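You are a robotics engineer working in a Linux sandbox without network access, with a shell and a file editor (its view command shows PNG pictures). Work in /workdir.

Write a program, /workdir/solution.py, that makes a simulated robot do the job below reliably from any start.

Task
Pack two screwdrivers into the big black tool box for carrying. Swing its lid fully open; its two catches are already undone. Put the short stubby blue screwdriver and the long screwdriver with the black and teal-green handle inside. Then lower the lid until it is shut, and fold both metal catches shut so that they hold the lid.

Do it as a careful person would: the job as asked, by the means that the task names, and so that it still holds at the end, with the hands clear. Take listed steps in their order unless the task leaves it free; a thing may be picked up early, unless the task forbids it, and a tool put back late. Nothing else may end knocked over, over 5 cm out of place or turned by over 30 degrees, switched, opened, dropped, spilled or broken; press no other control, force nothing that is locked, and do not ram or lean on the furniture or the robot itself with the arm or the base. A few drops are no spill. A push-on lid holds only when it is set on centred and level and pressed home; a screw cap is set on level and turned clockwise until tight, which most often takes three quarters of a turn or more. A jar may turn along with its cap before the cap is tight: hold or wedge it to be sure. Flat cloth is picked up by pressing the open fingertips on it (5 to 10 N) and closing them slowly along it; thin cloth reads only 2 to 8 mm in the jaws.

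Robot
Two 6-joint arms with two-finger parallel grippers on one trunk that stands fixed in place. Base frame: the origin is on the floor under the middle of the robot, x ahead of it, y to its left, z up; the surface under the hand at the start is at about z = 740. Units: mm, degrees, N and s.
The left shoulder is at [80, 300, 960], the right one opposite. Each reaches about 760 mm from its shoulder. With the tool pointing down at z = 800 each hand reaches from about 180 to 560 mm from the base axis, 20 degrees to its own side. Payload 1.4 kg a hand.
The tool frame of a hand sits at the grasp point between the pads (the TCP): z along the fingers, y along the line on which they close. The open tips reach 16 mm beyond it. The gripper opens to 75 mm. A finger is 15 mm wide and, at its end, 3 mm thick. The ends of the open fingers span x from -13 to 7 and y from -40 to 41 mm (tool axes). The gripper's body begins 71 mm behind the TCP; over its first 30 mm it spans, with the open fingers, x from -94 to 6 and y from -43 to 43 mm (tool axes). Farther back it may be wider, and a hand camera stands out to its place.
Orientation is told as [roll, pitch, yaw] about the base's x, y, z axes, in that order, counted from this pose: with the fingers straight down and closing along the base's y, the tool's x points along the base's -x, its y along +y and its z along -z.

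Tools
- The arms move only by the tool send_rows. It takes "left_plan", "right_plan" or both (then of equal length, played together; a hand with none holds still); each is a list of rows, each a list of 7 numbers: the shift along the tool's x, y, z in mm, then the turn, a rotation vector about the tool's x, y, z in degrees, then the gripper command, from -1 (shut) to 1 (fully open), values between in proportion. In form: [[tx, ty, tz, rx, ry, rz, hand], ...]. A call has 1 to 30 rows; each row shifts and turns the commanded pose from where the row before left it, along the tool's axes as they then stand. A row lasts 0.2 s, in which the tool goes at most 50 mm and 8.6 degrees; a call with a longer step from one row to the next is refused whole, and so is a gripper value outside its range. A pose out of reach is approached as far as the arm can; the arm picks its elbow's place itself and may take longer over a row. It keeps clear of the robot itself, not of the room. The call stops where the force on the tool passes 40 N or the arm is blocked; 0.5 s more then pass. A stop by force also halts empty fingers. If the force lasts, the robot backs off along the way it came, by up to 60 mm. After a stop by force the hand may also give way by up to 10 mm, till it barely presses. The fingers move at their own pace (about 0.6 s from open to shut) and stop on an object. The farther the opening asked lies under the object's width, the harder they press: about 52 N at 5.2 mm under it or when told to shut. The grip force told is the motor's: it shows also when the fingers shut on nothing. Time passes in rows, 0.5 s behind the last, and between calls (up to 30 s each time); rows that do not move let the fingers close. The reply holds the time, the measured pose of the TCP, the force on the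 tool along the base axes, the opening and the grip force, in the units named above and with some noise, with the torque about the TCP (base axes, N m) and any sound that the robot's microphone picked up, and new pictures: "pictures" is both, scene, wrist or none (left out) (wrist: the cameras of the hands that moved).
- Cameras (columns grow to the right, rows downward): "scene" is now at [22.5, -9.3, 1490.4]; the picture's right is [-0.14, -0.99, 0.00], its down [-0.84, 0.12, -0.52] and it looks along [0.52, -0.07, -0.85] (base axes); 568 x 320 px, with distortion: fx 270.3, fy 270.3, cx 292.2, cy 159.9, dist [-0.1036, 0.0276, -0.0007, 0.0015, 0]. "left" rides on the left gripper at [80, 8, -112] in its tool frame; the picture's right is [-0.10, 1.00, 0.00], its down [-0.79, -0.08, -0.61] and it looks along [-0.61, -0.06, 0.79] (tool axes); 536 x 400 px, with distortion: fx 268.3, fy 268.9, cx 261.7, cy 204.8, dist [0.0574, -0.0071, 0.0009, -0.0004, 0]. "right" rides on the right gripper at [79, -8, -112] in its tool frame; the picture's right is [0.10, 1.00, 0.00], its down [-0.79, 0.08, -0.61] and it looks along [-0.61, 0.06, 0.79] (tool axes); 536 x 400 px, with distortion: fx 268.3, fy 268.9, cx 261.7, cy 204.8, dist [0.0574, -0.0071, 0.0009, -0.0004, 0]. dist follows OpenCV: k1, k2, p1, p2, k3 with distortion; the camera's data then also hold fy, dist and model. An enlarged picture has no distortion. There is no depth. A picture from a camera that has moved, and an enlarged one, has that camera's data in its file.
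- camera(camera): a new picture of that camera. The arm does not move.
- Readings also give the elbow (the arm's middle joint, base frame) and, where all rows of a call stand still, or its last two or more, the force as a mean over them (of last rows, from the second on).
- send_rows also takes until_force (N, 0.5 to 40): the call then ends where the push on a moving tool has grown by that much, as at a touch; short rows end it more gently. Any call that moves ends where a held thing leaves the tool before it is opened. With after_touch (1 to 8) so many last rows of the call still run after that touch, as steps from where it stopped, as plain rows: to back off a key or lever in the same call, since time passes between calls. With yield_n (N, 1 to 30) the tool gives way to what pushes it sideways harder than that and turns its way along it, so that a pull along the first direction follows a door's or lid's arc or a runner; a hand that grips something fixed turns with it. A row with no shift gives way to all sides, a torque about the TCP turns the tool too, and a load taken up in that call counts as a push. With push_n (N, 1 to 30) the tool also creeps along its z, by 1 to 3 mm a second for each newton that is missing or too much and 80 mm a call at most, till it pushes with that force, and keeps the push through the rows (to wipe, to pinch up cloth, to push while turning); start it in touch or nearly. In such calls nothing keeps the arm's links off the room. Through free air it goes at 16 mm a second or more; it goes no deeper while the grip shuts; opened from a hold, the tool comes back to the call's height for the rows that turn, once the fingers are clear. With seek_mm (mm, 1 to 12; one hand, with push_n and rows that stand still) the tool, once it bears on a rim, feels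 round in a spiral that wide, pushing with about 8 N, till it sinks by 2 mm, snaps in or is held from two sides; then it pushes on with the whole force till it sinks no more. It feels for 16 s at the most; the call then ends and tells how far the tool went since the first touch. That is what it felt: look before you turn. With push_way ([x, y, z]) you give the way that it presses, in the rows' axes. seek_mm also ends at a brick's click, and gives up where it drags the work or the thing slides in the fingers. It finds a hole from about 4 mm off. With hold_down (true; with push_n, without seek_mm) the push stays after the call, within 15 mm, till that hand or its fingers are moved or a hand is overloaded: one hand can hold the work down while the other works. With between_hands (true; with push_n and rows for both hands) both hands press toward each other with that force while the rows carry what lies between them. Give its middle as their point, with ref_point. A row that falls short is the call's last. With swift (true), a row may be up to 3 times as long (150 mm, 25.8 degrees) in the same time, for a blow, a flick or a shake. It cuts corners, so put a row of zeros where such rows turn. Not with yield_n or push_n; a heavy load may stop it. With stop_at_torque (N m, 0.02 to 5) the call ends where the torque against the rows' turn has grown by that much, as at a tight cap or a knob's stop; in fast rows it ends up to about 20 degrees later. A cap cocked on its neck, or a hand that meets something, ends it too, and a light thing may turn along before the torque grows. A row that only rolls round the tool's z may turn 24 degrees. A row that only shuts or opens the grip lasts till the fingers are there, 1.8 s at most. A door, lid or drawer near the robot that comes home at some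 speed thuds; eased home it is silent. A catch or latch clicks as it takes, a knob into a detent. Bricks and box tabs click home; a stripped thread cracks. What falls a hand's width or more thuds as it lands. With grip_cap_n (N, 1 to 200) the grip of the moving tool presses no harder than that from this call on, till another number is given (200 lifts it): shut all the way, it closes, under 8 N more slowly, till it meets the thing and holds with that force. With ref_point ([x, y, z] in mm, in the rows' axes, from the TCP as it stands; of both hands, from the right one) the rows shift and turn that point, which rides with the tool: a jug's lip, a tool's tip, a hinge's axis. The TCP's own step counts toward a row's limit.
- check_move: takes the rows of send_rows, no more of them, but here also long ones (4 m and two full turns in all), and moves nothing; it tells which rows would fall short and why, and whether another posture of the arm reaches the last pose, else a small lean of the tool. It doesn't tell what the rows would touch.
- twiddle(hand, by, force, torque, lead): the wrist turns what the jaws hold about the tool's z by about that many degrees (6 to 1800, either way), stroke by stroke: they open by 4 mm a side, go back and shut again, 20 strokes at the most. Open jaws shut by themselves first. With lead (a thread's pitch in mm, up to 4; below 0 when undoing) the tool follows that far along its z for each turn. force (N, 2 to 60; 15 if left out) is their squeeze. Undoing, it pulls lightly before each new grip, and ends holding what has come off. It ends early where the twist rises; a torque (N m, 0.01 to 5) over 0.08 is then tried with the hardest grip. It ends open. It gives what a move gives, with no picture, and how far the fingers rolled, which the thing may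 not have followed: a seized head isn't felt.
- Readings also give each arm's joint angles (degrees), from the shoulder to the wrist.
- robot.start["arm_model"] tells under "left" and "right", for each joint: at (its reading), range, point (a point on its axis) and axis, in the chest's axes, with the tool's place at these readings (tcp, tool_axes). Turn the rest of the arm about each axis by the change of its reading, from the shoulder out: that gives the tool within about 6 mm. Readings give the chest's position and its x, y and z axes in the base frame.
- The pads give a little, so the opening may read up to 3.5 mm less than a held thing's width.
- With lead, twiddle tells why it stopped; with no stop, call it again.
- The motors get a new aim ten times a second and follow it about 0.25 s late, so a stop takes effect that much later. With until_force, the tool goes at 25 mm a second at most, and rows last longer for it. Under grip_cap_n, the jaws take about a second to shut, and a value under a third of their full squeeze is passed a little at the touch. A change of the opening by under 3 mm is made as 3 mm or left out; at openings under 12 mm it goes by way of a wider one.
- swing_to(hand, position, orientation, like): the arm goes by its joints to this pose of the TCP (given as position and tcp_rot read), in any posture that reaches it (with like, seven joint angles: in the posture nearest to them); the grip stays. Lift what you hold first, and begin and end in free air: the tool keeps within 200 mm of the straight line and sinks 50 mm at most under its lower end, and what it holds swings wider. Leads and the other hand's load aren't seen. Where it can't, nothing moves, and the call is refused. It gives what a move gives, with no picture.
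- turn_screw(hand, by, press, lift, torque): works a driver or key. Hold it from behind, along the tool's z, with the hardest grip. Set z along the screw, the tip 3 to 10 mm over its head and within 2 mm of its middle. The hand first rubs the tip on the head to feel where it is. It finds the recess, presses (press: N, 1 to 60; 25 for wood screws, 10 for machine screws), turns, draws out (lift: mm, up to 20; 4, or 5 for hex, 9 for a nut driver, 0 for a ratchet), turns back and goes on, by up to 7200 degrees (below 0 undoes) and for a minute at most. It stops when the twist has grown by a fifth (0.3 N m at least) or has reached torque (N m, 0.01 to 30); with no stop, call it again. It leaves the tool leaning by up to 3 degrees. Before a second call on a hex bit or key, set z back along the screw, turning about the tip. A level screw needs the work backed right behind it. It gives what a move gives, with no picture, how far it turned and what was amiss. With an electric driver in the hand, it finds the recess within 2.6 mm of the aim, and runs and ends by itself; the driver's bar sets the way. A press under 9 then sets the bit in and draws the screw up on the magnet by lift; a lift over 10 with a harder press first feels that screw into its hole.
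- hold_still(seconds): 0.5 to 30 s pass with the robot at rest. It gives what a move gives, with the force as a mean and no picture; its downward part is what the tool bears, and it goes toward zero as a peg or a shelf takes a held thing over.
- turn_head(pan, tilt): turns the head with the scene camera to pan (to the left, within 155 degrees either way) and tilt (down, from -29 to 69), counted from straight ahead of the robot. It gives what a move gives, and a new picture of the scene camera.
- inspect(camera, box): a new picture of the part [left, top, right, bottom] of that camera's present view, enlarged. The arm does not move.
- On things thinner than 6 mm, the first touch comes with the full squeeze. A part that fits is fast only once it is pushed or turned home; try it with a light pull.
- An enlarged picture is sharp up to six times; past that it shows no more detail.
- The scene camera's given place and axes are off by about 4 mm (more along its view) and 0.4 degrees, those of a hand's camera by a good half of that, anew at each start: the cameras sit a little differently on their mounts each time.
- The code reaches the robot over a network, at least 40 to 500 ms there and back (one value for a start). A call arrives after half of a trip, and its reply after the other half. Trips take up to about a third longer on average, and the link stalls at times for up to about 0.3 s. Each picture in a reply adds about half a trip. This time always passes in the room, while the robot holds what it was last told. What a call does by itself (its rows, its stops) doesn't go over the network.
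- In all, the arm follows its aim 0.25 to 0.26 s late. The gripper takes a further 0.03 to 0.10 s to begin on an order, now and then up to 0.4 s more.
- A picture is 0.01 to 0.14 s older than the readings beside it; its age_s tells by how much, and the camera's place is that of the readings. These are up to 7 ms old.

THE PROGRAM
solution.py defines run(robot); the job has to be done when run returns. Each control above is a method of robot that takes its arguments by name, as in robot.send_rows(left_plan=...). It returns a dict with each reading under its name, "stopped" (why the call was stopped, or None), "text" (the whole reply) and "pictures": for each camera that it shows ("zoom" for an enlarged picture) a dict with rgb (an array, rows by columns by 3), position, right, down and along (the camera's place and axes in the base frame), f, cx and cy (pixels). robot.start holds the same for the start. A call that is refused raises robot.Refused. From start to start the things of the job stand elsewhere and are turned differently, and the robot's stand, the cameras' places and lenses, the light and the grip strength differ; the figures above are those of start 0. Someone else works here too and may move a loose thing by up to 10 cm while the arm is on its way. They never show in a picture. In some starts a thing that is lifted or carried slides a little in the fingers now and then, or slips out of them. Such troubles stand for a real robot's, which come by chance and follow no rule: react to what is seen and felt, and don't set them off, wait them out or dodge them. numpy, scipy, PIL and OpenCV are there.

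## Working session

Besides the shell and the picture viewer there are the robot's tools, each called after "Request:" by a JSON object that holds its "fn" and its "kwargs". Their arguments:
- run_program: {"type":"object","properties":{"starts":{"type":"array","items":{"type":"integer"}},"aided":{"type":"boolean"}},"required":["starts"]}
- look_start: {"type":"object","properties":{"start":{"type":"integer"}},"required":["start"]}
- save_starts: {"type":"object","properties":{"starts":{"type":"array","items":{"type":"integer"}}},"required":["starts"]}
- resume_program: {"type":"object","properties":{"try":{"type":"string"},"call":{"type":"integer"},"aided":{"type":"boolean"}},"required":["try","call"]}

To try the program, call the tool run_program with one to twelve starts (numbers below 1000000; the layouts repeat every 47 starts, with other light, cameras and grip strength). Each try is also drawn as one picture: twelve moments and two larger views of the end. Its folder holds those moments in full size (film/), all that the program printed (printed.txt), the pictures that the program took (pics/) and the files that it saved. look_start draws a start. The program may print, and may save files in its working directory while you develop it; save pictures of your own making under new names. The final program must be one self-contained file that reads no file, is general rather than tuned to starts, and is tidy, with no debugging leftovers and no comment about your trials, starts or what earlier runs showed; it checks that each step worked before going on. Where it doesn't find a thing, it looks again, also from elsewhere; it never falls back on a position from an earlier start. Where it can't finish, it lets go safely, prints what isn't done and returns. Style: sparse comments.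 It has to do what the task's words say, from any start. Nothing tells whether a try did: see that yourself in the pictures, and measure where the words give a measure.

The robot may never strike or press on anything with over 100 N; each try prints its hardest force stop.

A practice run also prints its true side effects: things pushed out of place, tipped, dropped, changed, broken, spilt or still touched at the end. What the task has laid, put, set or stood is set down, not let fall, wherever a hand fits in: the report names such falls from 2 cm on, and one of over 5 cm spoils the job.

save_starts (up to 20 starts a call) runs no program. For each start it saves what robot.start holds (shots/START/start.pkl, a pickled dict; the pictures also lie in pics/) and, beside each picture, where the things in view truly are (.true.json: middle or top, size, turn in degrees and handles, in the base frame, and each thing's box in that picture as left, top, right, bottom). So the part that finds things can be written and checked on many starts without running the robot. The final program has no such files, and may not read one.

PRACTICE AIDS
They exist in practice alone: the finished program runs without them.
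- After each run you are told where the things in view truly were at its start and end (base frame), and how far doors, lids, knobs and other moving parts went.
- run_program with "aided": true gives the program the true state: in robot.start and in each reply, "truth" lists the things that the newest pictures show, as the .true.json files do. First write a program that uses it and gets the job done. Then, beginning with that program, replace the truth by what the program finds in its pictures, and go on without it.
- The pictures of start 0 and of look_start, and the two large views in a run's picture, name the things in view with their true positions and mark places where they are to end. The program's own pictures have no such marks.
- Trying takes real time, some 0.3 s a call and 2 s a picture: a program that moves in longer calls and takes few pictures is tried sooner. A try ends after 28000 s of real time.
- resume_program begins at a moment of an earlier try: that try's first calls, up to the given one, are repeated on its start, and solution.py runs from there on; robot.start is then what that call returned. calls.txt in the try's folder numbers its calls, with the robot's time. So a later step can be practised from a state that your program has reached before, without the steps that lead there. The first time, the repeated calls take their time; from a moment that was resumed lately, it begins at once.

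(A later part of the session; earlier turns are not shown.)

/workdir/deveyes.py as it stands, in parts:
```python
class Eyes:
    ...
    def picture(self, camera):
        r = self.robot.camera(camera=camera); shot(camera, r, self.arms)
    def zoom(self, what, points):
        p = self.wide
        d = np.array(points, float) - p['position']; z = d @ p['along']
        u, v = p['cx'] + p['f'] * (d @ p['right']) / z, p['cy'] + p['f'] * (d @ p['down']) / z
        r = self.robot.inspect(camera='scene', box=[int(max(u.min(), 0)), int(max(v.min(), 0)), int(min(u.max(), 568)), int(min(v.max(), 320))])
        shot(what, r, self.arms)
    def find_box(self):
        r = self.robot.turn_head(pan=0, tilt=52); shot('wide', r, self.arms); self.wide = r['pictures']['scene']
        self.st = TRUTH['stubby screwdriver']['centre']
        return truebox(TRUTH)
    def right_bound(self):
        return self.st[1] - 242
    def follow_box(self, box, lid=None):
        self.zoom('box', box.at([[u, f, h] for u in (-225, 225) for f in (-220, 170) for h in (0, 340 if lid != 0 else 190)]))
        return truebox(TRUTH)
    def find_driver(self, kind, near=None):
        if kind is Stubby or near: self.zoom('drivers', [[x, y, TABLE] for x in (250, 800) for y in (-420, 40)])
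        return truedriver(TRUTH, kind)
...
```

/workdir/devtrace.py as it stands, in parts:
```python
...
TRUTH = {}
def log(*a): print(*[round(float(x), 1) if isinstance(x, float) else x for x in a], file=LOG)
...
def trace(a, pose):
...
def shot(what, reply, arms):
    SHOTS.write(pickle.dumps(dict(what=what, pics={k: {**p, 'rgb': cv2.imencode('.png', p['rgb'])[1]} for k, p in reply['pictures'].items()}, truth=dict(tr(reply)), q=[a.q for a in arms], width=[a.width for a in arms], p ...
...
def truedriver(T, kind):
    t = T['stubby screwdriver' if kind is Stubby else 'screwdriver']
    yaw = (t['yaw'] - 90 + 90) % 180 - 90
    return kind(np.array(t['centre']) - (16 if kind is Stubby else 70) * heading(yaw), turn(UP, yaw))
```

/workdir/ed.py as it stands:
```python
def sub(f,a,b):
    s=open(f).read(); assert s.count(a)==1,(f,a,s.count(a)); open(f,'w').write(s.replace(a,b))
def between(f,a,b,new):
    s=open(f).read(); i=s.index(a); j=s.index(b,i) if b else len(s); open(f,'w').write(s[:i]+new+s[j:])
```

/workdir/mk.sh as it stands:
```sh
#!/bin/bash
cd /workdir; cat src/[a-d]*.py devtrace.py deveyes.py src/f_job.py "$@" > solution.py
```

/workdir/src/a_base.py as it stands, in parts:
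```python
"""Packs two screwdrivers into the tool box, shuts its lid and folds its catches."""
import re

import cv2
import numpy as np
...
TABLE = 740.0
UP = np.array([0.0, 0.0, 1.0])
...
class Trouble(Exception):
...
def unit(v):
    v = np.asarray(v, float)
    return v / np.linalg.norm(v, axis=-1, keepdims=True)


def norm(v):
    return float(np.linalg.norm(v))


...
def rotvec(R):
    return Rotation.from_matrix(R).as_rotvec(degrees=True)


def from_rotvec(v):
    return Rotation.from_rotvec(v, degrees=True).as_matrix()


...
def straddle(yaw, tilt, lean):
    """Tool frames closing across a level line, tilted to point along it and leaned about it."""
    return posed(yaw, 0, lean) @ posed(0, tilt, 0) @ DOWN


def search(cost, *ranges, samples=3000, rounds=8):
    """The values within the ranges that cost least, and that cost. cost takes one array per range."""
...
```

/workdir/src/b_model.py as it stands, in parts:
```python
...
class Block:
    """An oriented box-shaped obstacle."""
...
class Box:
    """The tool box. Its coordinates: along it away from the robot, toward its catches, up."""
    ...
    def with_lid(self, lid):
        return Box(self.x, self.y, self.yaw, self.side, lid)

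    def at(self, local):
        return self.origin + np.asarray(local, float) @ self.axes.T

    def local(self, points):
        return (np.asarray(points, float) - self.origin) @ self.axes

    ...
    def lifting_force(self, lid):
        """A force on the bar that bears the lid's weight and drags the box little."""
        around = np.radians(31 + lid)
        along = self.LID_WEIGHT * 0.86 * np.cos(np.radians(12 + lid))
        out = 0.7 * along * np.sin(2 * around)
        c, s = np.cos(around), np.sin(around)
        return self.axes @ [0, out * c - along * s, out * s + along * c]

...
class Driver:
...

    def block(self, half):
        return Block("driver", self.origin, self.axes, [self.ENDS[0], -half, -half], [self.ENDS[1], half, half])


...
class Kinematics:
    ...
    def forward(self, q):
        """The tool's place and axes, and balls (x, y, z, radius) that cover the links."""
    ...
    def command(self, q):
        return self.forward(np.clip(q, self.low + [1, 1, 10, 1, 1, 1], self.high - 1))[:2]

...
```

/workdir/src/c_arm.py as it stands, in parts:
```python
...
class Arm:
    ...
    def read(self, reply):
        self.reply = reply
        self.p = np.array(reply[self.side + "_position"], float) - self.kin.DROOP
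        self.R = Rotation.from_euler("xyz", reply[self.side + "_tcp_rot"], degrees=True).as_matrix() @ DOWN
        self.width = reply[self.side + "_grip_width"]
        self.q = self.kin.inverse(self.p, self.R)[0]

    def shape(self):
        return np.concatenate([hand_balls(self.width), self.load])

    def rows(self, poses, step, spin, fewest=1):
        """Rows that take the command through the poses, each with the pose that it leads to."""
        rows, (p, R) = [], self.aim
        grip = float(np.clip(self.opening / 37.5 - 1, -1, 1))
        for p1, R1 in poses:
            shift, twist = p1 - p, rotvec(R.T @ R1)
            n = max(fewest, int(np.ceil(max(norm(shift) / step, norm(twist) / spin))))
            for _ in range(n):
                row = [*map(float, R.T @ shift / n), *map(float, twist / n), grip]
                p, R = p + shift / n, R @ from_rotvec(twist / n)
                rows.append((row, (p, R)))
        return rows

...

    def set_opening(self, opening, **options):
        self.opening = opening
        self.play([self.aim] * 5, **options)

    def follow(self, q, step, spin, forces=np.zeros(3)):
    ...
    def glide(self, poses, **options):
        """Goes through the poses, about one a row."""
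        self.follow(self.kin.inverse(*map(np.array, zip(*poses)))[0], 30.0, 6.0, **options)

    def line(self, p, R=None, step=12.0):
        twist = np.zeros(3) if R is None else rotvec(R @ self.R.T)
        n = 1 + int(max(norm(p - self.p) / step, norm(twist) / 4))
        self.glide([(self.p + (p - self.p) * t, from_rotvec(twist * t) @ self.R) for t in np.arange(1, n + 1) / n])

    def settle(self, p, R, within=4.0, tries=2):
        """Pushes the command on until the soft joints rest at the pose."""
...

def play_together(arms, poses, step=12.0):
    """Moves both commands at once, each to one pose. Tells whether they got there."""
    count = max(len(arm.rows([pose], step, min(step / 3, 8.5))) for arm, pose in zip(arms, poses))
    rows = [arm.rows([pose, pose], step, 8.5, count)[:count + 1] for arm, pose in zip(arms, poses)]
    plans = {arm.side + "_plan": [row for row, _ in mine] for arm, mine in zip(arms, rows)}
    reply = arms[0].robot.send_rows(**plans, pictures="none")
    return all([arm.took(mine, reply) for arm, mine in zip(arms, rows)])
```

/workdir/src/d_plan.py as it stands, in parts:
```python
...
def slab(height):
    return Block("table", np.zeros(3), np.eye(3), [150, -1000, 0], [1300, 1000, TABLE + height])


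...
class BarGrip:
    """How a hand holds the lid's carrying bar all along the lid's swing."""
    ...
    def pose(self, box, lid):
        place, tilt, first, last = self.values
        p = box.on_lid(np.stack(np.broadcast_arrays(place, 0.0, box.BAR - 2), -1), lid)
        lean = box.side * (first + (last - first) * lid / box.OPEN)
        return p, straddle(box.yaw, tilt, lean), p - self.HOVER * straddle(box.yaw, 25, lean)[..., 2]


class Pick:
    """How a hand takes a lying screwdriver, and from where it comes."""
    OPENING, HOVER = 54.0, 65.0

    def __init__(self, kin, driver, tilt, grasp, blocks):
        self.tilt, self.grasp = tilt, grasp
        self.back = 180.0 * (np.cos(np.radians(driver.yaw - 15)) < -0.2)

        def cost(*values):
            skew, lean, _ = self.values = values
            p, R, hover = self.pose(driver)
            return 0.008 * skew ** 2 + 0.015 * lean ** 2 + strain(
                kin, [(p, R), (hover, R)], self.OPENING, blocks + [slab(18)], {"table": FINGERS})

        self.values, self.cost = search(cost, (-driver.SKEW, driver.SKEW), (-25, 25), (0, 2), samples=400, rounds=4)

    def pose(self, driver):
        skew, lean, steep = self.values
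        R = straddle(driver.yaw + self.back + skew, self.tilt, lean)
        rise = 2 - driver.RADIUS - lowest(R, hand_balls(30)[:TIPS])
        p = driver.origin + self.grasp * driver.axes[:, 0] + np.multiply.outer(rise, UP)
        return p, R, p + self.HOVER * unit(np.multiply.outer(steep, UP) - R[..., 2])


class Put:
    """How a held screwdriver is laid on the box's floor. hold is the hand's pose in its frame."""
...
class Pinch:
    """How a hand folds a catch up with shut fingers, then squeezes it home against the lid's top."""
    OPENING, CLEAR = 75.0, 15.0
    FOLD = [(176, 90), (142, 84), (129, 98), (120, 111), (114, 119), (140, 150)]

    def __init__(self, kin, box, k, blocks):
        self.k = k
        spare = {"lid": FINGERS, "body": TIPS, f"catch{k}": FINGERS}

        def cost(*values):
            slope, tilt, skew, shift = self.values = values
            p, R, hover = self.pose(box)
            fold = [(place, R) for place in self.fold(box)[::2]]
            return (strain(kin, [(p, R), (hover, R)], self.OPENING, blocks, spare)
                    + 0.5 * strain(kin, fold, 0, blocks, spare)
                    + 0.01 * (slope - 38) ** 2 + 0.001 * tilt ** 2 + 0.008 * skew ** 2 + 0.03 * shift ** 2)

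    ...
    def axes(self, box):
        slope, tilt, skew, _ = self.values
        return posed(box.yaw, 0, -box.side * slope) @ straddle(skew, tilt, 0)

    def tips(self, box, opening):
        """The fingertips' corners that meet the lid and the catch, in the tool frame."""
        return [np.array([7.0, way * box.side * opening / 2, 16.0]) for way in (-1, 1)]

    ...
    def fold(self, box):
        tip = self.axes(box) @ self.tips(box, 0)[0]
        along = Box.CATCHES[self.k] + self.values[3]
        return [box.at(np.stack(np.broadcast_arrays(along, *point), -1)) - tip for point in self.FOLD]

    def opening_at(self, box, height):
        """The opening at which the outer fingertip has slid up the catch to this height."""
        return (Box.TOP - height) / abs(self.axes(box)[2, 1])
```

```bash
cd /workdir; python - <<'E'
from ed import *
between('src/c_arm.py','    def rows(self','    def set_opening','''    def rows(self, poses, openings, step, spin):
        """Rows that take the command through the poses, each with the pose that it leads to."""
        rows, (p, R) = [], self.aim
        for (p1, R1), opening in zip(poses, openings):
            shift, twist = p1 - p, rotvec(R.T @ R1)
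            n = max(1, int(np.ceil(max(norm(shift) / step, norm(twist) / spin))))
            for _ in range(n):
                row = [*map(float, R.T @ shift / n), *map(float, twist / n), float(opening / 37.5 - 1)]
                p, R = p + shift / n, R @ from_rotvec(twist / n)
                rows.append((row, (p, R)))
        return rows

    def send(self, rows, **options):
        """Sends the rows and notes where they leave the command. Tells whether all of them ran."""
        reply = self.robot.send_rows(**{self.side + "_plan": [row for row, _ in rows]}, pictures="none", **options)
        self.read(reply)
        self.clicks += "click" in reply["text"]
        short = re.search(r"out of reach.*?row (\\d+)", reply["text"])
        if reply["stopped"]:
            self.aim = self.p, self.R
        elif short:
            done = min(int(short.group(1)) - 1, len(rows))
            self.aim = rows[done - 1][1] if done else self.aim
        else:
            self.aim = rows[-1][1]
        trace(self, rows[-1][1])  # DEV
        return not (reply["stopped"] or short)

    def play(self, poses, step=30.0, spin=6.0, openings=None, **options):
        openings = openings or [self.opening] * len(poses)
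        rows, self.opening = self.rows(poses, openings, step, spin), openings[-1]
        return all(self.send(rows[i:i + 30], **options) for i in range(0, len(rows), 30))

''')
sub('src/c_arm.py','''        self.opening = opening
        self.play([self.aim] * 5, **options)
''','''        self.play([self.aim] * 5, openings=[opening] * 5, **options)
''')
between('src/c_arm.py','\n\ndef play_together',None,'')
sub('src/b_model.py','''    def at(self, local):''','''    def shifted(self, shift):
        return Box(self.x + shift[0], self.y + shift[1], self.yaw, self.side, self.lid)

    def holds(self, point):
        return bool((np.abs(self.local(point))[:2] < [self.HALF_LENGTH, self.HALF_WIDTH]).all())

    def at(self, local):''')
E
cat > src/f_job.py <<'E'


# ---------------------------------------------------------------- the job

NO_LOAD = np.zeros((0, 4))


class Job:
    def __init__(self, robot):
        self.robot = robot
        self.left, self.right = Arm(robot, "left"), Arm(robot, "right")
        self.eyes = Eyes(robot, (self.left, self.right))
        self.box = self.bound = self.grip = self.held = self.box_home = None
        self.catches = [Box.CATCH_OPEN] * 2
        self.drivers = {}

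    def survey(self):
        self.box = self.eyes.find_box()
        self.bound = self.eyes.right_bound(self.box)
        self.wall = Block("wall", np.zeros(3), np.eye(3), [230, -1000, 0], [1300, self.bound, 1130])
        self.front_arm, self.back_arm = (self.left, self.right)[::self.box.side]
        for kind in Stubby, Long:
            self.locate(kind)

    def look_at_box(self, lid=None):
        self.box = self.eyes.follow_box(self.box, lid)
        return self.box

    def locate(self, kind):
        """Finds a screwdriver with the head's camera, or else with the hand's from a row of places."""
        driver = self.eyes.find_driver(kind, self.box)
        if not driver:
            for arm in self.left, self.right:
                self.park(arm)
            driver = self.eyes.find_driver(kind, self.look_at_box())
        views = [self.box.at([-70, 0, 270])] + [[x, y, 930] for y in (self.bound + 90, -110) for x in (380, 520)]
        for place in views:
            if driver:
                break
            with suppress(Trouble):
                self.travel(self.right, np.array(place, float), straddle(0, 10, 0))
                driver = self.eyes.sight_driver(self.right, kind, self.box)
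        if not driver:
            raise Trouble(f"the {kind.NAME} is nowhere to be seen")
        self.drivers[kind] = driver
        return driver

    def travel(self, arm, p, R):
        other = self.left if arm is self.right else self.right
        balls = other.kin.balls(other.q, other.shape())[:-6]
        hand = Block("hand", np.zeros(3), np.eye(3), (balls[:, :3] - balls[:, 3:]).min(0),
                     (balls[:, :3] + balls[:, 3:]).max(0))
        arm.travel(p, R, self.box.blocks(self.catches) + [self.wall, slab(60), hand])
        arm.settle(p, R)

    def park(self, arm):
        place = np.array([340.0, 320 if arm is self.left else max(-290, self.bound + 75), 950.0])
        if norm(place - arm.p) > 30:
            self.travel(arm, place, straddle(0, 15, 0))

    # ------------------------------------------------------------ lid

    def take_bar(self, farthest):
        arm = self.back_arm
        self.park(self.front_arm)
        self.grip = grip = BarGrip(arm.kin, farthest, [self.wall])
        log('grip', grip.cost, grip.values)  # DEV
        arm.set_opening(grip.OPENING, grip_cap_n=200)
        planned = self.box
        _, R, hover = grip.pose(planned, planned.lid)
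        self.travel(arm, hover, R)
        box = self.look_at_box(planned.lid)
        if norm(box.origin - planned.origin) > 20 or abs(box.yaw - planned.yaw) > 6:
            raise Trouble("the box has been moved")
        p, R, hover = grip.pose(box, box.lid)
        self.eyes.picture(arm.side)  # DEV
        arm.line(p + 0.5 * (hover - p), R)
        arm.line(p, R, 6)
        arm.settle(p, R, 6, 1)
        arm.set_opening(0, grip_cap_n=12)
        if not self.holds_bar():
            self.leave_bar()
            raise Trouble("the hand missed the lid's bar")

    def holds_bar(self):
        return 9 < self.back_arm.width < 22

    def leave_bar(self):
        arm = self.back_arm
        arm.play([(arm.p, arm.R)], step=3)
        arm.set_opening(self.grip.OPENING - 8, grip_cap_n=200)
        p, _, hover = self.grip.pose(self.box, self.box.lid)
        arm.line(arm.p + 1.2 * (hover - p))

    def swing_lid(self, goal):
        if abs(self.look_at_box().lid - goal) < 4:
            return
        self.take_bar(self.box)
        arm, box = self.back_arm, self.box
        offset = arm.p - self.grip.pose(box, box.lid)[0]
        log('offset', offset)  # DEV
        way = np.sign(goal - box.lid)
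        angles = np.r_[np.arange(box.lid, goal - 12 * way, 2.5 * way), goal + way * np.arange(-12, 4, 0.6)]
        poses = [(p + offset, R) for p, R, _ in (self.grip.pose(box, lid) for lid in angles)]
        reached = 0
        for _ in range(3):
            with suppress(Trouble):
                arm.glide(poses[reached:], forces=[box.lifting_force(lid) for lid in angles[reached:]])
                reached = -1
                break
            reached = int(np.argmin([norm(p - arm.p) for p, _ in poses]))
            if not self.holds_bar():
                break
        self.box = box.with_lid(np.clip(angles[reached], 0, box.OPEN))
        self.leave_bar()
        if abs(self.look_at_box().lid - goal) > 4:
            raise Trouble(f"the lid stands at {self.box.lid:.0f} degrees")

    def open_lid(self):
        for kind in self.drivers:
            self.make_room(kind)
        self.swing_lid(Box.OPEN)

    def slide_box(self, goal):
        """Draws the shut box by its bar along the table to this place."""
        self.take_bar(max(self.box, self.box.shifted(goal - self.box.origin), key=lambda box: box.x))
        arm, shift = self.back_arm, goal - self.box.origin
        steps = np.linspace(0, 1, 2 + int(norm(shift) / 5))
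        try:
            arm.glide([(arm.p + t * shift, arm.R) for t in steps], forces=[5.5 * unit(shift)] * len(steps))
            self.box = self.box.shifted(shift)
        finally:
            self.leave_bar()
        self.park(arm)
        self.look_at_box(0.0)

    # ------------------------------------------------------------ screwdrivers

    def around(self, box, kind):
        """What stands in the way of handling this screwdriver."""
        return box.blocks() + [self.wall] + [d.block(8) for other, d in self.drivers.items() if other is not kind]

    def picks(self, driver, box):
        blocks = self.around(box, type(driver))
        picks = [Pick(self.right.kin, driver, tilt, grasp, blocks) for tilt in Pick.TILTS for grasp in driver.GRASPS]
        return sorted(picks, key=lambda pick: pick.cost)

    def plan_put(self, driver, p, R):
        return Put(self.right.kin, self.box, type(driver), driver.hold(p, R), self.around(self.box, type(driver)))

    def plan_transfer(self, driver):
        best, least = None, np.inf
        for pick in self.picks(driver, self.box):
            if pick.cost < least:
                cost = pick.cost + self.plan_put(driver, *pick.pose(driver)[:2]).cost
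                best, least = (pick, cost) if cost < least else (best, least)
        return best

    def make_room(self, kind):
        """Lays a screwdriver a little aside if the open lid would bar the way to it."""
        driver, opened = self.drivers[kind], self.box.with_lid(Box.OPEN)
        cramped = self.picks(driver, opened)[0].cost
        if self.box.holds(driver.origin) or cramped < Pick.CRAMPED:
            return
        shifts = [np.array([x, y, 0.0]) for x in range(-90, 31, 30) for y in range(-90, 91, 15)]
        free = [shift for shift in shifts if self.eyes.bare(driver.shifted(shift).footprint(), but=driver)]
        costs = [self.picks(driver.shifted(shift), opened)[0].cost + 0.05 * norm(shift) for shift in free]
        log('room', cramped, len(free), min(costs + [1e3]), free[int(np.argmin(costs))] if free else None)  # DEV
        if not free or min(costs) > 0.7 * cramped:
            return
        goal = driver.origin + free[int(np.argmin(costs))]
        self.swing_lid(0.0)
        self.take(kind, lambda driver: self.picks(driver, self.box)[0])
        self.lay_aside(goal - self.held[0].origin)
        self.park(self.right)
        self.locate(kind)

    def take(self, kind, choose):
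        """Picks a screwdriver off the table. Keeps its pose as the jaws shut, with the hand's."""
        arm, driver = self.right, self.drivers[kind]
        self.park(self.left)
        arm.set_opening(Pick.OPENING, grip_cap_n=200)
        for _ in range(4):
            pick = choose(driver)
            log('pick', kind.NAME, pick.cost, pick.tilt, pick.grasp, pick.values)  # DEV
            if pick.cost > Pick.HOPELESS:
                raise Trouble(f"the hand cannot get at the {kind.NAME}")
            _, R, hover = pick.pose(driver)
            self.travel(arm, hover, R)
            seen = self.eyes.sight_driver(arm, kind, self.box)
            if seen and norm(seen.origin - driver.origin) < 28 and seen.axes[:, 0] @ driver.axes[:, 0] > 0.97:
                break
            driver = self.drivers[kind] = seen or self.locate(kind)
        else:
            raise Trouble(f"the {kind.NAME} is not where it was seen")
        p, R, hover = pick.pose(seen)
        near = p + 0.4 * (hover - p)
        arm.line(near, R)
        arm.settle(near, R, 3)
        arm.line(p - 6 * UP, R, 5)
        arm.set_opening(0)
        log('grasp miss', arm.p - p)  # DEV
        self.held = seen, arm.p, arm.R
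        arm.load = kind.balls(arm.R.T @ (seen.origin - arm.p), arm.R.T @ seen.axes) + [0, 0, 0, 6]
        if not self.holding():
            arm.set_opening(Pick.OPENING)
        arm.line(hover + 10 * UP, R)
        self.check_hold(kind)

    def holding(self):
        if self.right.opening > 0 or not 20 < self.right.width < 42:
            self.held, self.right.load = None, NO_LOAD
        return self.held is not None

    def check_hold(self, kind):
        if not self.holding():
            raise Trouble(f"the {kind.NAME} is not in the hand")

    def set_down(self, kind, p, R, hover):
        arm = self.right
        near = p + 35 * unit(hover - p)
        arm.line(near, R)
        arm.line(p - 10 * UP, R, 5)
        log('put miss', arm.p - p)  # DEV
        self.check_hold(kind)
        if arm.p[2] > p[2] + 16:
            arm.line(hover, R)
            raise Trouble(f"the {kind.NAME} does not get down to the ground")
        arm.set_opening(Put.OPENING)
        self.held, arm.load = None, NO_LOAD
        arm.line(hover, R)

    def lay_aside(self, shift):
        driver, p, R = self.held
        hover = p + shift + 70 * unit(UP - R[:, 2])
        self.travel(self.right, hover, R)
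        self.set_down(type(driver), p + shift, R, hover)

    def pack(self, kind):
        if not self.holding():
            self.look_at_box()
            if self.box.holds(self.locate(kind).origin):
                return
            self.make_room(kind)
            self.swing_lid(Box.OPEN)
            self.take(kind, self.plan_transfer)
        planned = self.look_at_box(Box.OPEN)
        put = self.plan_put(*self.held)
        log('put', put.cost, put.values)  # DEV
        _, R, hover, _ = put.pose(planned)
        self.travel(self.right, hover, R)
        self.check_hold(kind)
        box = self.look_at_box(Box.OPEN)
        if norm(box.origin - planned.origin) > 15 or abs(box.yaw - planned.yaw) > 5:
            raise Trouble("the box has been moved")
        p, R, hover, _ = put.pose(box)
        self.set_down(kind, p, R, hover)
        self.drivers[kind] = self.eyes.sight_driver(self.right, kind, box) or self.locate(kind)
        if not box.holds(self.drivers[kind].origin):
            raise Trouble(f"the {kind.NAME} is not in the box")

    # ------------------------------------------------------------ catches

    def plan_pinch(self, box, k):
        catches = [4.0 if i == k else angle for i, angle in enumerate(self.catches)]
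        return Pinch(self.front_arm.kin, box, k, box.blocks(catches) + [self.wall, slab(45)])

    def draw_near(self, k):
        """Slides the box toward the robot as far as it takes to bring a catch within reach."""
        box, costs = self.box, {}
        for pull in range(0, 121, 20):
            strip = box.at([[-box.HALF_LENGTH - pull, across, 0] for across in range(-90, 91, 15)])
            if pull > 40 and not self.eyes.bare(strip):
                break
            costs[pull] = self.plan_pinch(box.shifted(-pull * box.along), k).cost
            if costs[pull] < Pinch.EASY:
                break
        log('pulls', costs)  # DEV
        if costs[0] > Pinch.STRAINED:
            self.box_home = box.origin if self.box_home is None else self.box_home
            self.slide_box(box.origin - min(costs, key=costs.get) * box.along)

    def fold_catch(self, k):
        arm = self.front_arm
        self.park(self.back_arm)
        self.look_at_box(0.0)
        self.draw_near(k)
        pinch = self.plan_pinch(self.box, k)
        log('pinch', k, pinch.cost, pinch.values)  # DEV
        arm.set_opening(0, grip_cap_n=200)
        planned, R, clicks = self.box, pinch.axes(self.box), arm.clicks
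        self.travel(arm, pinch.fold(planned)[0], R)
        box = self.look_at_box(0.0)
        if norm(box.origin - planned.origin) > 20 or abs(box.yaw - planned.yaw) > 6:
            raise Trouble("the box has been moved")
        self.eyes.picture(arm.side)  # DEV
        way = [arm.p] + pinch.fold(box)
        arm.glide([(a + t * (b - a), R) for a, b in zip(way, way[1:]) for t in (0.33, 0.67, 1)])
        for lead, height in Pinch.EFFORTS:
            if arm.clicks > clicks:
                break
            self.squeeze(pinch, lead, height)
        if arm.clicks == clicks:
            raise Trouble("the catch does not click")
        self.catches[k] = 0.0

    def squeeze(self, pinch, lead, height):
        """Leans on the lid so that the fingertips grip, and shuts the jaws over its edge."""
        arm, box = self.front_arm, self.box
        p, R, hover = pinch.pose(box)
        arm.line(hover, R)
        arm.set_opening(pinch.OPENING)
        arm.settle(hover, R)
        arm.line(p - 15 * UP, R, 6)
        log('tips', [box.local(arm.p + arm.R @ t).round() for t in pinch.tips(box, 75)])  # DEV
        self.eyes.picture(arm.side)  # DEV
        on_lid, on_catch = pinch.tips(box, pinch.OPENING - 20)
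        give = arm.kin.give(arm.q, on_lid, -UP) + arm.kin.give(arm.q, on_catch, -0.42 * box.front)
        force = min(lead / norm(arm.kin.forward(arm.q + give)[0] - arm.p), 22.0)
        shares = [0.4, 0.6, 0.8, 1, 1] + [1] * 5 + [0.7, 0.4, 0.1]
        arm.play([arm.kin.command(arm.q + share * force * give) for share in shares], 49, 8.5,
                 openings=[pinch.OPENING] * 5 + [pinch.opening_at(box, height) - 2] * 8)
        log('squeeze', lead, height, force, arm.clicks)  # DEV
        arm.line(hover, R)

    def restore_box(self):
        if self.box_home is not None and norm(self.look_at_box(0.0).origin - self.box_home) > 22:
            self.slide_box(self.box_home)
            if norm(self.box.origin - self.box_home) > 30:
                raise Trouble("the box is not back in its place")

    # ------------------------------------------------------------ all in all

    def withdraw(self):
        for arm in self.left, self.right:
            self.park(arm)

    def persist(self, step, attempts=6):
        for _ in range(attempts):
            try:
                step()
                return True
            except (Trouble, self.robot.Refused) as trouble:
                print(f"Hitch: {trouble}.")
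                log('TROUBLE', trouble)  # DEV
        return False

    def let_go(self):
        if self.box is None or self.bound is None:
            return
        if self.holding():
            self.persist(lambda: self.holding() and self.lay_aside(np.zeros(3)), 2)
        self.persist(self.withdraw, 2)


def run(robot):
    job = Job(robot)
    steps = [("finding the box and the screwdrivers", job.survey),
             ("opening the lid", job.open_lid),
             ("packing the stubby screwdriver", lambda: job.pack(Stubby)),
             ("packing the long screwdriver", lambda: job.pack(Long)),
             ("shutting the lid", lambda: job.swing_lid(0.0)),
             ("folding the near catch", lambda: job.fold_catch(0)),
             ("folding the far catch", lambda: job.fold_catch(1)),
             ("leaving the box in its place", job.restore_box),
             ("drawing the hands back", job.withdraw)]
    for i, (_, step) in enumerate(steps):
        if not job.persist(step):
            job.let_go()
            print("Not done: " + "; ".join(name for name, _ in steps[i:]) + ".")
            return
    print("Both screwdrivers are in the box, its lid is shut and both catches have clicked.")
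E
python - <<'E'
from ed import *
sub('src/a_base.py','import re\n','import re\nfrom contextlib import suppress\n')
sub('src/b_model.py','''    def block(self, half):''','''    def shifted(self, shift):
        return type(self)(self.origin + shift, self.axes)

    def hold(self, p, R):
        """A hand's pose in this screwdriver's frame."""
        return self.axes.T @ (p - self.origin), self.axes.T @ R

    def footprint(self):
        """Points of the table under it, and where the fingertips come down beside it."""
        spots = [(place, side * radius) for place, radius in self.OUTLINE for side in (-1, 0, 1)]
        spots += [(place, side * 26) for place in self.GRASPS for side in (-1, 1)]
        return (self.origin + np.array(spots) @ self.axes[:, :2].T) * [1, 1, 0] + TABLE * UP

    def block(self, half):''')
sub('src/d_plan.py','''    OPENING, HOVER = 54.0, 65.0
''','''    OPENING, HOVER, TILTS = 54.0, 65.0, (18, 28, 37, 45)
    CRAMPED, HOPELESS = 22.0, 150.0
''')
sub('src/d_plan.py','''    OPENING, CLEAR = 75.0, 15.0
''','''    OPENING, CLEAR = 75.0, 15.0
    EASY, STRAINED = 8.0, 14.0
    EFFORTS = [(65, 134), (85, 139), (110, 139), (135, 139)]  # lead of the command, last height of the tip
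''')
sub('deveyes.py','def right_bound(self):','def bare(self, points, but=None):\n        return but is None or abs(np.mean(points, 0)[1] - but.origin[1] + 38) < 10\n    def right_bound(self, box):')
between('deveyes.py','    def find_driver',None,'''    def find_driver(self, kind, box):
        self.zoom('drivers', [[x, y, TABLE] for x in (250, 800) for y in (-420, 40)])
        return truedriver(TRUTH, kind)
    def sight_driver(self, arm, kind, box):
        r = self.robot.camera(camera=arm.side); shot('sight ' + kind.NAME, r, self.arms)
        return truedriver(TRUTH, kind)
''')
E
cat > x.py <<'E'
def run(robot):
    job = Job(robot); job.survey()
    for step in (lambda: job.fold_catch(0), lambda: job.fold_catch(1), job.restore_box, job.withdraw): job.persist(step, 2)
E
cat > res.sh <<'E'
#!/bin/bash
for d in "$@"; do echo "== $d"; grep -E "^(${P:-TROUBLE|room|pulls|pinch|squeeze|tips})|stopped|reach|thud" $d/log.txt | sed 's/array//g; s/  */ /g; s/\.,/,/g; s/np.float64//g; s/\(\.[0-9]\)[0-9]*/\1/g' | cut -c1-${W:-170}; done
E
chmod +x res.sh; ./mk.sh x.py
```

```text
(no output)
```

Request:
{"fn": "run_program", "kwargs": {"starts": [3,10,11,2], "aided": true}}

```text
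start 3: the program ran to its end; ended at 180 s after 69 calls; force stops 0; side effects: none; picture: runs/023_start3/film.png
truly, at the start (base frame, mm): tool box lid middle [689.0, 76.0, 896.0], turned to -0.0 degrees (shut 0.0, open 105.0); stubby screwdriver middle [610.0, -140.0, 755.0], turned 90.0 degrees; tool box middle [688.0, 71.0, 801.0], turned 174.0 degrees; screwdriver middle [476.0, -227.0, 756.0], turned 94.0 degrees; tool box left catch middle [811.0, 185.0, 835.0], turned to 60.0 degrees (shut 0.0, open 60.0); tool box right catch middle [593.0, 209.0, 835.0], turned to 60.0 degrees (shut 0.0, open 60.0); dusting brush middle [405.0, 320.0, 748.0], turned -178.0 degrees; washer bag middle [448.0, -310.0, 748.0]; washer middle [440.0, -275.0, 741.0], turned 90.0 degrees; washer middle [451.0, -287.0, 741.0], turned 90.0 degrees; sponge middle [370.0, 420.0, 756.0]; fan connector middle [502.0, -335.0, 743.0], turned 173.0 degrees; fan lead middle [533.0, -272.0, 742.0]; warranty leaflet middle [385.0, -151.0, 740.0], its own corners [[431.0, -213.0, 740.0], [428.0, -88.0, 740.0], [338.0, -90.0, 740.0], [341.0, -215.0, 741.0]], 100% lying open; computer middle [479.0, -536.0, 922.0], turned 85.0 degrees; drive dock middle [606.0, 350.0, 773.0], turned 90.0 degrees
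truly, at the end (base frame, mm): tool box lid middle [675.0, 76.0, 896.0], turned to -0.0 degrees (shut 0.0, open 105.0); stubby screwdriver middle [610.0, -140.0, 755.0], turned 90.0 degrees; tool box middle [674.0, 71.0, 801.0], turned 169.0 degrees; screwdriver middle [476.0, -227.0, 756.0], turned 94.0 degrees; tool box left catch middle [803.0, 158.0, 854.0], turned to 0.0 degrees (shut 0.0, open 60.0); tool box right catch middle [587.0, 199.0, 854.0], turned to 0.0 degrees (shut 0.0, open 60.0); dusting brush middle [405.0, 320.0, 748.0], turned -178.0 degrees; sponge middle [370.0, 420.0, 756.0]; spray bottle trigger middle [388.0, 541.0, 965.0], turned to -0.0 degrees (shut 0.0, open 20.0); washer bag middle [448.0, -310.0, 748.0]; washer middle [440.0, -275.0, 741.0], turned 90.0 degrees; washer middle [451.0, -287.0, 741.0], turned 90.0 degrees; warranty leaflet middle [385.0, -151.0, 740.0], its own corners [[431.0, -213.0, 740.0], [428.0, -88.0, 740.0], [338.0, -90.0, 740.0], [341.0, -215.0, 741.0]], 100% lying open; computer middle [479.0, -536.0, 922.0], turned 85.0 degrees; fan connector middle [502.0, -335.0, 743.0], turned 173.0 degrees; spray bottle middle [375.0, 575.0, 875.0], turned 110.0 degrees
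truly, parts that move: tool box lid turns from 0 (shut) to 105 (open) degrees: -0 at the start, -0 to -0 on the way, -0 at the end; tool box left catch turns from 0 (shut) to 60 (open) degrees: 60 at the start, 0 to 60 on the way, 0 at the end; tool box right catch turns from 0 (shut) to 60 (open) degrees: 60 at the start, 0 to 60 on the way, 0 at the end; central radiator screw turns from 720 (shut) to 0 (open) degrees: 720 at the start, 720 to 720 on the way, 720 at the end; dock switch turns from -10 (shut) to 10 (open) degrees: -10 at the start, -10 to -10 on the way, -10 at the end; supply switch turns from -10 (shut) to 10 (open) degrees: -10 at the start, -10 to -10 on the way, -10 at the end; speed dial turns from 0 (shut) to 270 (open) degrees: 0 at the start, 0 to 0 on the way, 0 at the end; case fan rotor turns from 0 (shut) to 360 (open) degrees: -0 at the start, -0 to -0 on the way, -0 at the end

start 10: the program ran to its end; ended at 72 s after 38 calls; force stops 1, the hardest at 40 N; side effects: none; picture: runs/023_start10/film.png
truly, at the start (base frame, mm): tool box lid middle [640.0, 100.0, 896.0], turned to -0.0 degrees (shut 0.0, open 105.0); stubby screwdriver middle [660.0, -90.0, 755.0], turned 90.0 degrees; tool box middle [640.0, 95.0, 801.0], turned 178.0 degrees; screwdriver middle [526.0, -177.0, 756.0], turned 94.0 degrees; tool box left catch middle [755.0, 217.0, 835.0], turned to 60.0 degrees (shut 0.0, open 60.0); tool box right catch middle [535.0, 226.0, 835.0], turned to 60.0 degrees (shut 0.0, open 60.0); dusting brush middle [455.0, 370.0, 748.0], turned -178.0 degrees; washer middle [490.0, -225.0, 741.0], turned 90.0 degrees; washer bag middle [498.0, -260.0, 748.0]; washer middle [501.0, -237.0, 741.0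], turned 90.0 degrees; warranty leaflet middle [435.0, -101.0, 740.0], its own corners [[481.0, -163.0, 740.0], [478.0, -38.0, 740.0], [388.0, -40.0, 740.0], [391.0, -165.0, 741.0]], 100% lying open; sponge middle [420.0, 470.0, 756.0]; fan connector middle [552.0, -285.0, 743.0], turned 173.0 degrees; fan lead middle [583.0, -222.0, 742.0]; computer middle [529.0, -486.0, 922.0], turned 85.0 degrees; case fan rotor middle [642.0, -257.0, 753.0], turned to -0.0 degrees (shut 0.0, open 360.0)
truly, at the end (base frame, mm): tool box lid middle [641.0, 98.0, 896.0], turned to -0.0 degrees (shut 0.0, open 105.0); stubby screwdriver middle [660.0, -90.0, 755.0], turned 90.0 degrees; tool box middle [641.0, 93.0, 801.0], turned 178.0 degrees; screwdriver middle [526.0, -177.0, 756.0], turned 94.0 degrees; tool box left catch middle [755.0, 197.0, 854.0], turned to 0.0 degrees (shut 0.0, open 60.0); tool box right catch middle [535.0, 206.0, 854.0], turned to 0.0 degrees (shut 0.0, open 60.0); dusting brush middle [455.0, 370.0, 748.0], turned -178.0 degrees; sponge middle [420.0, 470.0, 756.0]; washer bag middle [498.0, -260.0, 748.0]; supply switch middle [371.0, -474.0, 800.0], turned to -10.0 degrees (shut -10.0, open 10.0); computer middle [529.0, -486.0, 922.0], turned 85.0 degrees; warranty leaflet middle [435.0, -101.0, 740.0], its own corners [[481.0, -163.0, 740.0], [478.0, -38.0, 740.0], [388.0, -40.0, 740.0], [391.0, -165.0, 741.0]], 100% lying open; fan connector middle [552.0, -285.0, 743.0], turned 173.0 degrees; fan lead middle [583.0, -222.0, 742.0]; spray bottle middle [425.0, 625.0, 875.0], turned 110.0 degrees; case fan rotor middle [642.0, -257.0, 753.0], turned to -0.0 degrees (shut 0.0, open 360.0)
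truly, parts that move: tool box lid turns from 0 (shut) to 105 (open) degrees: -0 at the start, -0 to -0 on the way, -0 at the end; tool box left catch turns from 0 (shut) to 60 (open) degrees: 60 at the start, 0 to 60 on the way, 0 at the end; tool box right catch turns from 0 (shut) to 60 (open) degrees: 60 at the start, 0 to 60 on the way, 0 at the end; case fan rotor turns from 0 (shut) to 360 (open) degrees: -0 at the start, -0 to -0 on the way, -0 at the end; supply switch turns from -10 (shut) to 10 (open) degrees: -10 at the start, -10 to -10 on the way, -10 at the end; dock switch turns from -10 (shut) to 10 (open) degrees: -10 at the start, -10 to -10 on the way, -10 at the end

start 11: the program ran to its end; ended at 95 s after 51 calls; force stops 0; side effects: none; picture: runs/023_start11/film.png
truly, at the start (base frame, mm): tool box lid middle [651.0, 86.0, 896.0], turned to -0.0 degrees (shut 0.0, open 105.0); stubby screwdriver middle [610.0, -140.0, 755.0], turned 90.0 degrees; tool box middle [651.0, 81.0, 801.0], turned -175.0 degrees; screwdriver middle [476.0, -227.0, 756.0], turned 94.0 degrees; tool box left catch middle [750.0, 216.0, 835.0], turned to 60.0 degrees (shut 0.0, open 60.0); tool box right catch middle [531.0, 199.0, 835.0], turned to 60.0 degrees (shut 0.0, open 60.0); dusting brush middle [405.0, 320.0, 748.0], turned -178.0 degrees; washer bag middle [448.0, -310.0, 748.0]; washer middle [440.0, -275.0, 741.0], turned 90.0 degrees; washer middle [451.0, -287.0, 741.0], turned 90.0 degrees; sponge middle [370.0, 420.0, 756.0]; fan connector middle [502.0, -335.0, 743.0], turned 173.0 degrees; fan lead middle [533.0, -272.0, 742.0]; warranty leaflet middle [385.0, -151.0, 740.0], its own corners [[431.0, -213.0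, 740.0], [428.0, -88.0, 740.0], [338.0, -90.0, 740.0], [341.0, -215.0, 741.0]], 100% lying open; computer middle [479.0, -536.0, 922.0], turned 85.0 degrees; case fan rotor middle [592.0, -307.0, 753.0], turned to -0.0 degrees (shut 0.0, open 360.0)
truly, at the end (base frame, mm): tool box lid middle [653.0, 78.0, 896.0], turned to -0.0 degrees (shut 0.0, open 105.0); stubby screwdriver middle [610.0, -140.0, 755.0], turned 90.0 degrees; tool box middle [654.0, 73.0, 801.0], turned -176.0 degrees; screwdriver middle [476.0, -227.0, 756.0], turned 94.0 degrees; tool box left catch middle [756.0, 190.0, 854.0], turned to 0.0 degrees (shut 0.0, open 60.0); tool box right catch middle [536.0, 175.0, 854.0], turned to 0.0 degrees (shut 0.0, open 60.0); dusting brush middle [405.0, 320.0, 748.0], turned -178.0 degrees; spray bottle trigger middle [388.0, 541.0, 965.0], turned to -0.0 degrees (shut 0.0, open 20.0); sponge middle [370.0, 420.0, 756.0]; washer bag middle [448.0, -310.0, 748.0]; washer middle [440.0, -275.0, 741.0], turned 90.0 degrees; warranty leaflet middle [385.0, -151.0, 740.0], its own corners [[431.0, -213.0, 740.0], [428.0, -88.0, 740.0], [338.0, -90.0, 740.0], [341.0, -215.0, 741.0]], 100% lying open; computer middle [479.0, -536.0, 922.0], turned 85.0 degrees; fan connector middle [502.0, -335.0, 743.0], turned 173.0 degrees; supply switch middle [321.0, -524.0, 800.0], turned to -10.0 degrees (shut -10.0, open 10.0); spray bottle middle [375.0, 575.0, 875.0], turned 110.0 degrees
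truly, parts that move: tool box lid turns from 0 (shut) to 105 (open) degrees: -0 at the start, -0 to -0 on the way, -0 at the end; tool box left catch turns from 0 (shut) to 60 (open) degrees: 60 at the start, 0 to 60 on the way, 0 at the end; tool box right catch turns from 0 (shut) to 60 (open) degrees: 60 at the start, 0 to 60 on the way, 0 at the end; case fan rotor turns from 0 (shut) to 360 (open) degrees: -0 at the start, -0 to -0 on the way, -0 at the end; central radiator screw turns from 720 (shut) to 0 (open) degrees: 720 at the start, 720 to 720 on the way, 720 at the end; dock switch turns from -10 (shut) to 10 (open) degrees: -10 at the start, -10 to -10 on the way, -10 at the end; spray bottle trigger turns from 0 (shut) to 20 (open) degrees: -0 at the start, -0 to -0 on the way, -0 at the end; supply switch turns from -10 (shut) to 10 (open) degrees: -10 at the start, -10 to -10 on the way, -10 at the end

start 2: the program ran to its end; ended at 60 s after 31 calls; force stops 0; side effects: none; picture: runs/023_start2/film.png
truly, at the start (base frame, mm): tool box lid middle [620.0, 102.0, 896.0], turned to -0.0 degrees (shut 0.0, open 105.0); stubby screwdriver middle [660.0, -90.0, 755.0], turned 90.0 degrees; tool box middle [621.0, 107.0, 801.0], turned -10.0 degrees; screwdriver middle [526.0, -177.0, 756.0], turned 94.0 degrees; tool box left catch middle [490.0, 1.0, 835.0], turned to 60.0 degrees (shut 0.0, open 60.0); tool box right catch middle [707.0, -37.0, 835.0], turned to 60.0 degrees (shut 0.0, open 60.0); dusting brush middle [455.0, 370.0, 748.0], turned -178.0 degrees; washer middle [490.0, -225.0, 741.0], turned 90.0 degrees; washer bag middle [498.0, -260.0, 748.0]; washer middle [501.0, -237.0, 741.0], turned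 90.0 degrees; warranty leaflet middle [435.0, -101.0, 740.0], its own corners [[481.0, -163.0, 740.0], [478.0, -38.0, 740.0], [388.0, -40.0, 740.0], [391.0, -165.0, 741.0]], 100% lying open; sponge middle [420.0, 470.0, 756.0]; fan connector middle [552.0, -285.0, 743.0], turned 173.0 degrees; fan lead middle [583.0, -222.0, 742.0]; computer middle [529.0, -486.0, 922.0], turned 85.0 degrees; case fan rotor middle [642.0, -257.0, 753.0], turned to -0.0 degrees (shut 0.0, open 360.0)
truly, at the end (base frame, mm): tool box lid middle [621.0, 104.0, 896.0], turned to -0.0 degrees (shut 0.0, open 105.0); stubby screwdriver middle [660.0, -90.0, 755.0], turned 90.0 degrees; tool box middle [622.0, 109.0, 801.0], turned -10.0 degrees; screwdriver middle [526.0, -177.0, 756.0], turned 94.0 degrees; tool box left catch middle [495.0, 20.0, 854.0], turned to 0.0 degrees (shut 0.0, open 60.0); tool box right catch middle [712.0, -17.0, 854.0], turned to 0.0 degrees (shut 0.0, open 60.0); dusting brush middle [455.0, 370.0, 748.0], turned -178.0 degrees; sponge middle [420.0, 470.0, 756.0]; washer bag middle [498.0, -260.0, 748.0]; supply switch middle [371.0, -474.0, 800.0], turned to -10.0 degrees (shut -10.0, open 10.0); computer middle [529.0, -486.0, 922.0], turned 85.0 degrees; warranty leaflet middle [435.0, -101.0, 740.0], its own corners [[481.0, -163.0, 740.0], [478.0, -38.0, 740.0], [388.0, -40.0, 740.0], [391.0, -165.0, 741.0]], 100% lying open; fan connector middle [552.0, -285.0, 743.0], turned 173.0 degrees; fan lead middle [583.0, -222.0, 742.0]; spray bottle middle [425.0, 625.0, 875.0], turned 110.0 degrees; case fan rotor middle [642.0, -257.0, 753.0], turned to -0.0 degrees (shut 0.0, open 360.0)
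truly, parts that move: tool box lid turns from 0 (shut) to 105 (open) degrees: -0 at the start, -0 to -0 on the way, -0 at the end; tool box left catch turns from 0 (shut) to 60 (open) degrees: 60 at the start, -0 to 60 on the way, 0 at the end; tool box right catch turns from 0 (shut) to 60 (open) degrees: 60 at the start, 0 to 60 on the way, 0 at the end; case fan rotor turns from 0 (shut) to 360 (open) degrees: -0 at the start, -0 to -0 on the way, -0 at the end; supply switch turns from -10 (shut) to 10 (open) degrees: -10 at the start, -10 to -10 on the way, -10 at the end; speed dial turns from 0 (shut) to 270 (open) degrees: 0 at the start, 0 to 0 on the way, 0 at the end; tester switch turns from -10 (shut) to 10 (open) degrees: -10 at the start, -10 to -10 on the way, -10 at the end
```

```bash
cd /workdir; ./res.sh runs/023*
```

```text
== runs/023_start10
pulls {0: (0.1)}
pinch 0 0.1 [38.2 10.9 -0.5 0.1]
tips [([-110, 74, 158.]), ([-111, 131, 110.])]
 l t25.4 p[536 203 897] lag[ 0 -9 16] F[-4 1 0] w48.3 box [640.0, 94.0] 178.0 -0.0 60.0 0.0 stopped in row 6 (left hand): the force on the tool passed its limit at 40 N (
squeeze 65 134 15.5 1
pulls {0: (12.3), 20: (7.0)}
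pinch 1 12.3 [ 30.8 52.1 -18.3 -10.3]
tips [([ 79, 69, 151.]), ([104, 131, 117.])]
squeeze 65 134 5.9 1
tips [([ 79, 70, 151.]), ([104, 132, 117.])]
squeeze 85 139 7.7 2
== runs/023_start11
pulls {0: (0.0)}
pinch 0 0.0 [38.3 5.2 -0.3 0.2]
tips [([-109, 71, 156.]), ([-109, 129, 108.])]
 l t27.0 p[539 178 899] lag[ 2 -5 20] F[-7 -1 0] w30.1 box [652.0, 78.0] -175.0 -0.0 60.0 0.0 stopped in row 13 (left hand): the held thing left the tool; the commanded p
squeeze 65 134 15.5 1
pulls {0: (5.3)}
pinch 1 5.4 [ 41.4 46.9 -17.2 -2.6]
tips [([ 89, 77, 152.]), ([112, 131, 106.])]
squeeze 65 134 5.9 1
tips [([ 88, 76, 152.]), ([111, 131, 106.])]
squeeze 85 139 7.7 1
tips [([ 88, 76, 152.]), ([111, 130, 106.])]
squeeze 110 139 10.0 1
tips [([ 89, 76, 153.]), ([112, 130, 106.])]
squeeze 135 139 12.3 2
== runs/023_start2
pulls {0: (0.0)}
pinch 0 0.0 [38.1 0.1 0.3 0. ]
tips [([-109, 70, 161.]), ([-108, 129, 113.])]
 r t26.6 p[505 26 902] lag[ 5 10 19] F[-3 -2 0] w37.8 box [621.0, 107.0] -10.0 -0.0 -0.0 60.0 stopped in row 8 (right hand): the held thing left the tool; the commanded p
squeeze 65 134 12.6 1
pulls {0: (2.4)}
pinch 1 2.4 [45.7 39.8 5. -0.8]
tips [([110, 75, 169.]), ([120, 126, 114.])]
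 r t51.6 p[712 -15 912] lag[ 6 9 25] F[-5 -2 0] w31.9 box [622.0, 109.0] -10.0 -0.0 0.0 0.0 stopped in row 7 (right hand): the held thing left the tool; the commanded pos
squeeze 65 134 5.3 2
== runs/023_start3
pulls {0: (0.5)}
pinch 0 0.6 [38.3 23.8 -1.4 -0.1]
tips [([-110, 64, 158.]), ([-106, 120, 109.])]
 l t33.9 p[591 185 901] lag[ 1 0 20] F[-2 1 0] w39.4 box [688.0, 68.0] 174.0 -0.0 60.0 0.0 stopped in row 7 (left hand): the held thing left the tool; the commanded pose 
squeeze 65 134 11.0 1
pulls {0: (1451.9), 20: (403.3), 40: (24.4), 60: (13.7), 80: (8.0), 100: (4.9)}
pinch 1 8.6 [ 34.2 49.9 -18.5 -6.7]
tips [([ 87, 73, 166.]), ([114, 131, 127.])]
squeeze 65 134 6.5 1
tips [([ 86, 73, 166.]), ([113, 132, 128.])]
squeeze 85 139 8.5 2
```

```bash
cd /workdir; python - <<'E'
from ed import *
sub('src/f_job.py','''        shares = [0.4, 0.6, 0.8, 1, 1] + [1] * 5 + [0.7, 0.4, 0.1]
        arm.play([arm.kin.command(arm.q + share * force * give) for share in shares], 49, 8.5,
                 openings=[pinch.OPENING] * 5 + [pinch.opening_at(box, height) - 2] * 8)
''','''        shares = [0.4, 0.6, 0.8] + [1] * 8 + [0.7, 0.4, 0.1]
        openings = np.interp(range(len(shares)), [3, 8], [pinch.OPENING, pinch.opening_at(box, height) - 2])
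        arm.play([arm.kin.command(arm.q + share * force * give) for share in shares], 49, 8.5, list(openings))
''')
sub('src/f_job.py','''            if costs[pull] < Pinch.EASY:''','''            if costs[pull] < self.bearable / 2:''')
sub('src/f_job.py','''        if costs[0] > Pinch.STRAINED:
''','''        if costs[0] > self.bearable and min(costs, key=costs.get):
''')
sub('src/f_job.py','''        if arm.clicks == clicks:
''','''        if arm.clicks == clicks:
            self.bearable = Pinch.EASY
''')
sub('src/f_job.py','''        self.drivers = {}
''','''        self.drivers, self.bearable = {}, Pinch.STRAINED
''')
sub('src/d_plan.py','EASY, STRAINED = 8.0, 14.0','EASY, STRAINED = 2.0, 14.0')
sub('src/d_plan.py','0.008 * skew ** 2 + 0.03 * shift','0.015 * skew ** 2 + 0.03 * shift')
E
./mk.sh
```

```text
(no output)
```

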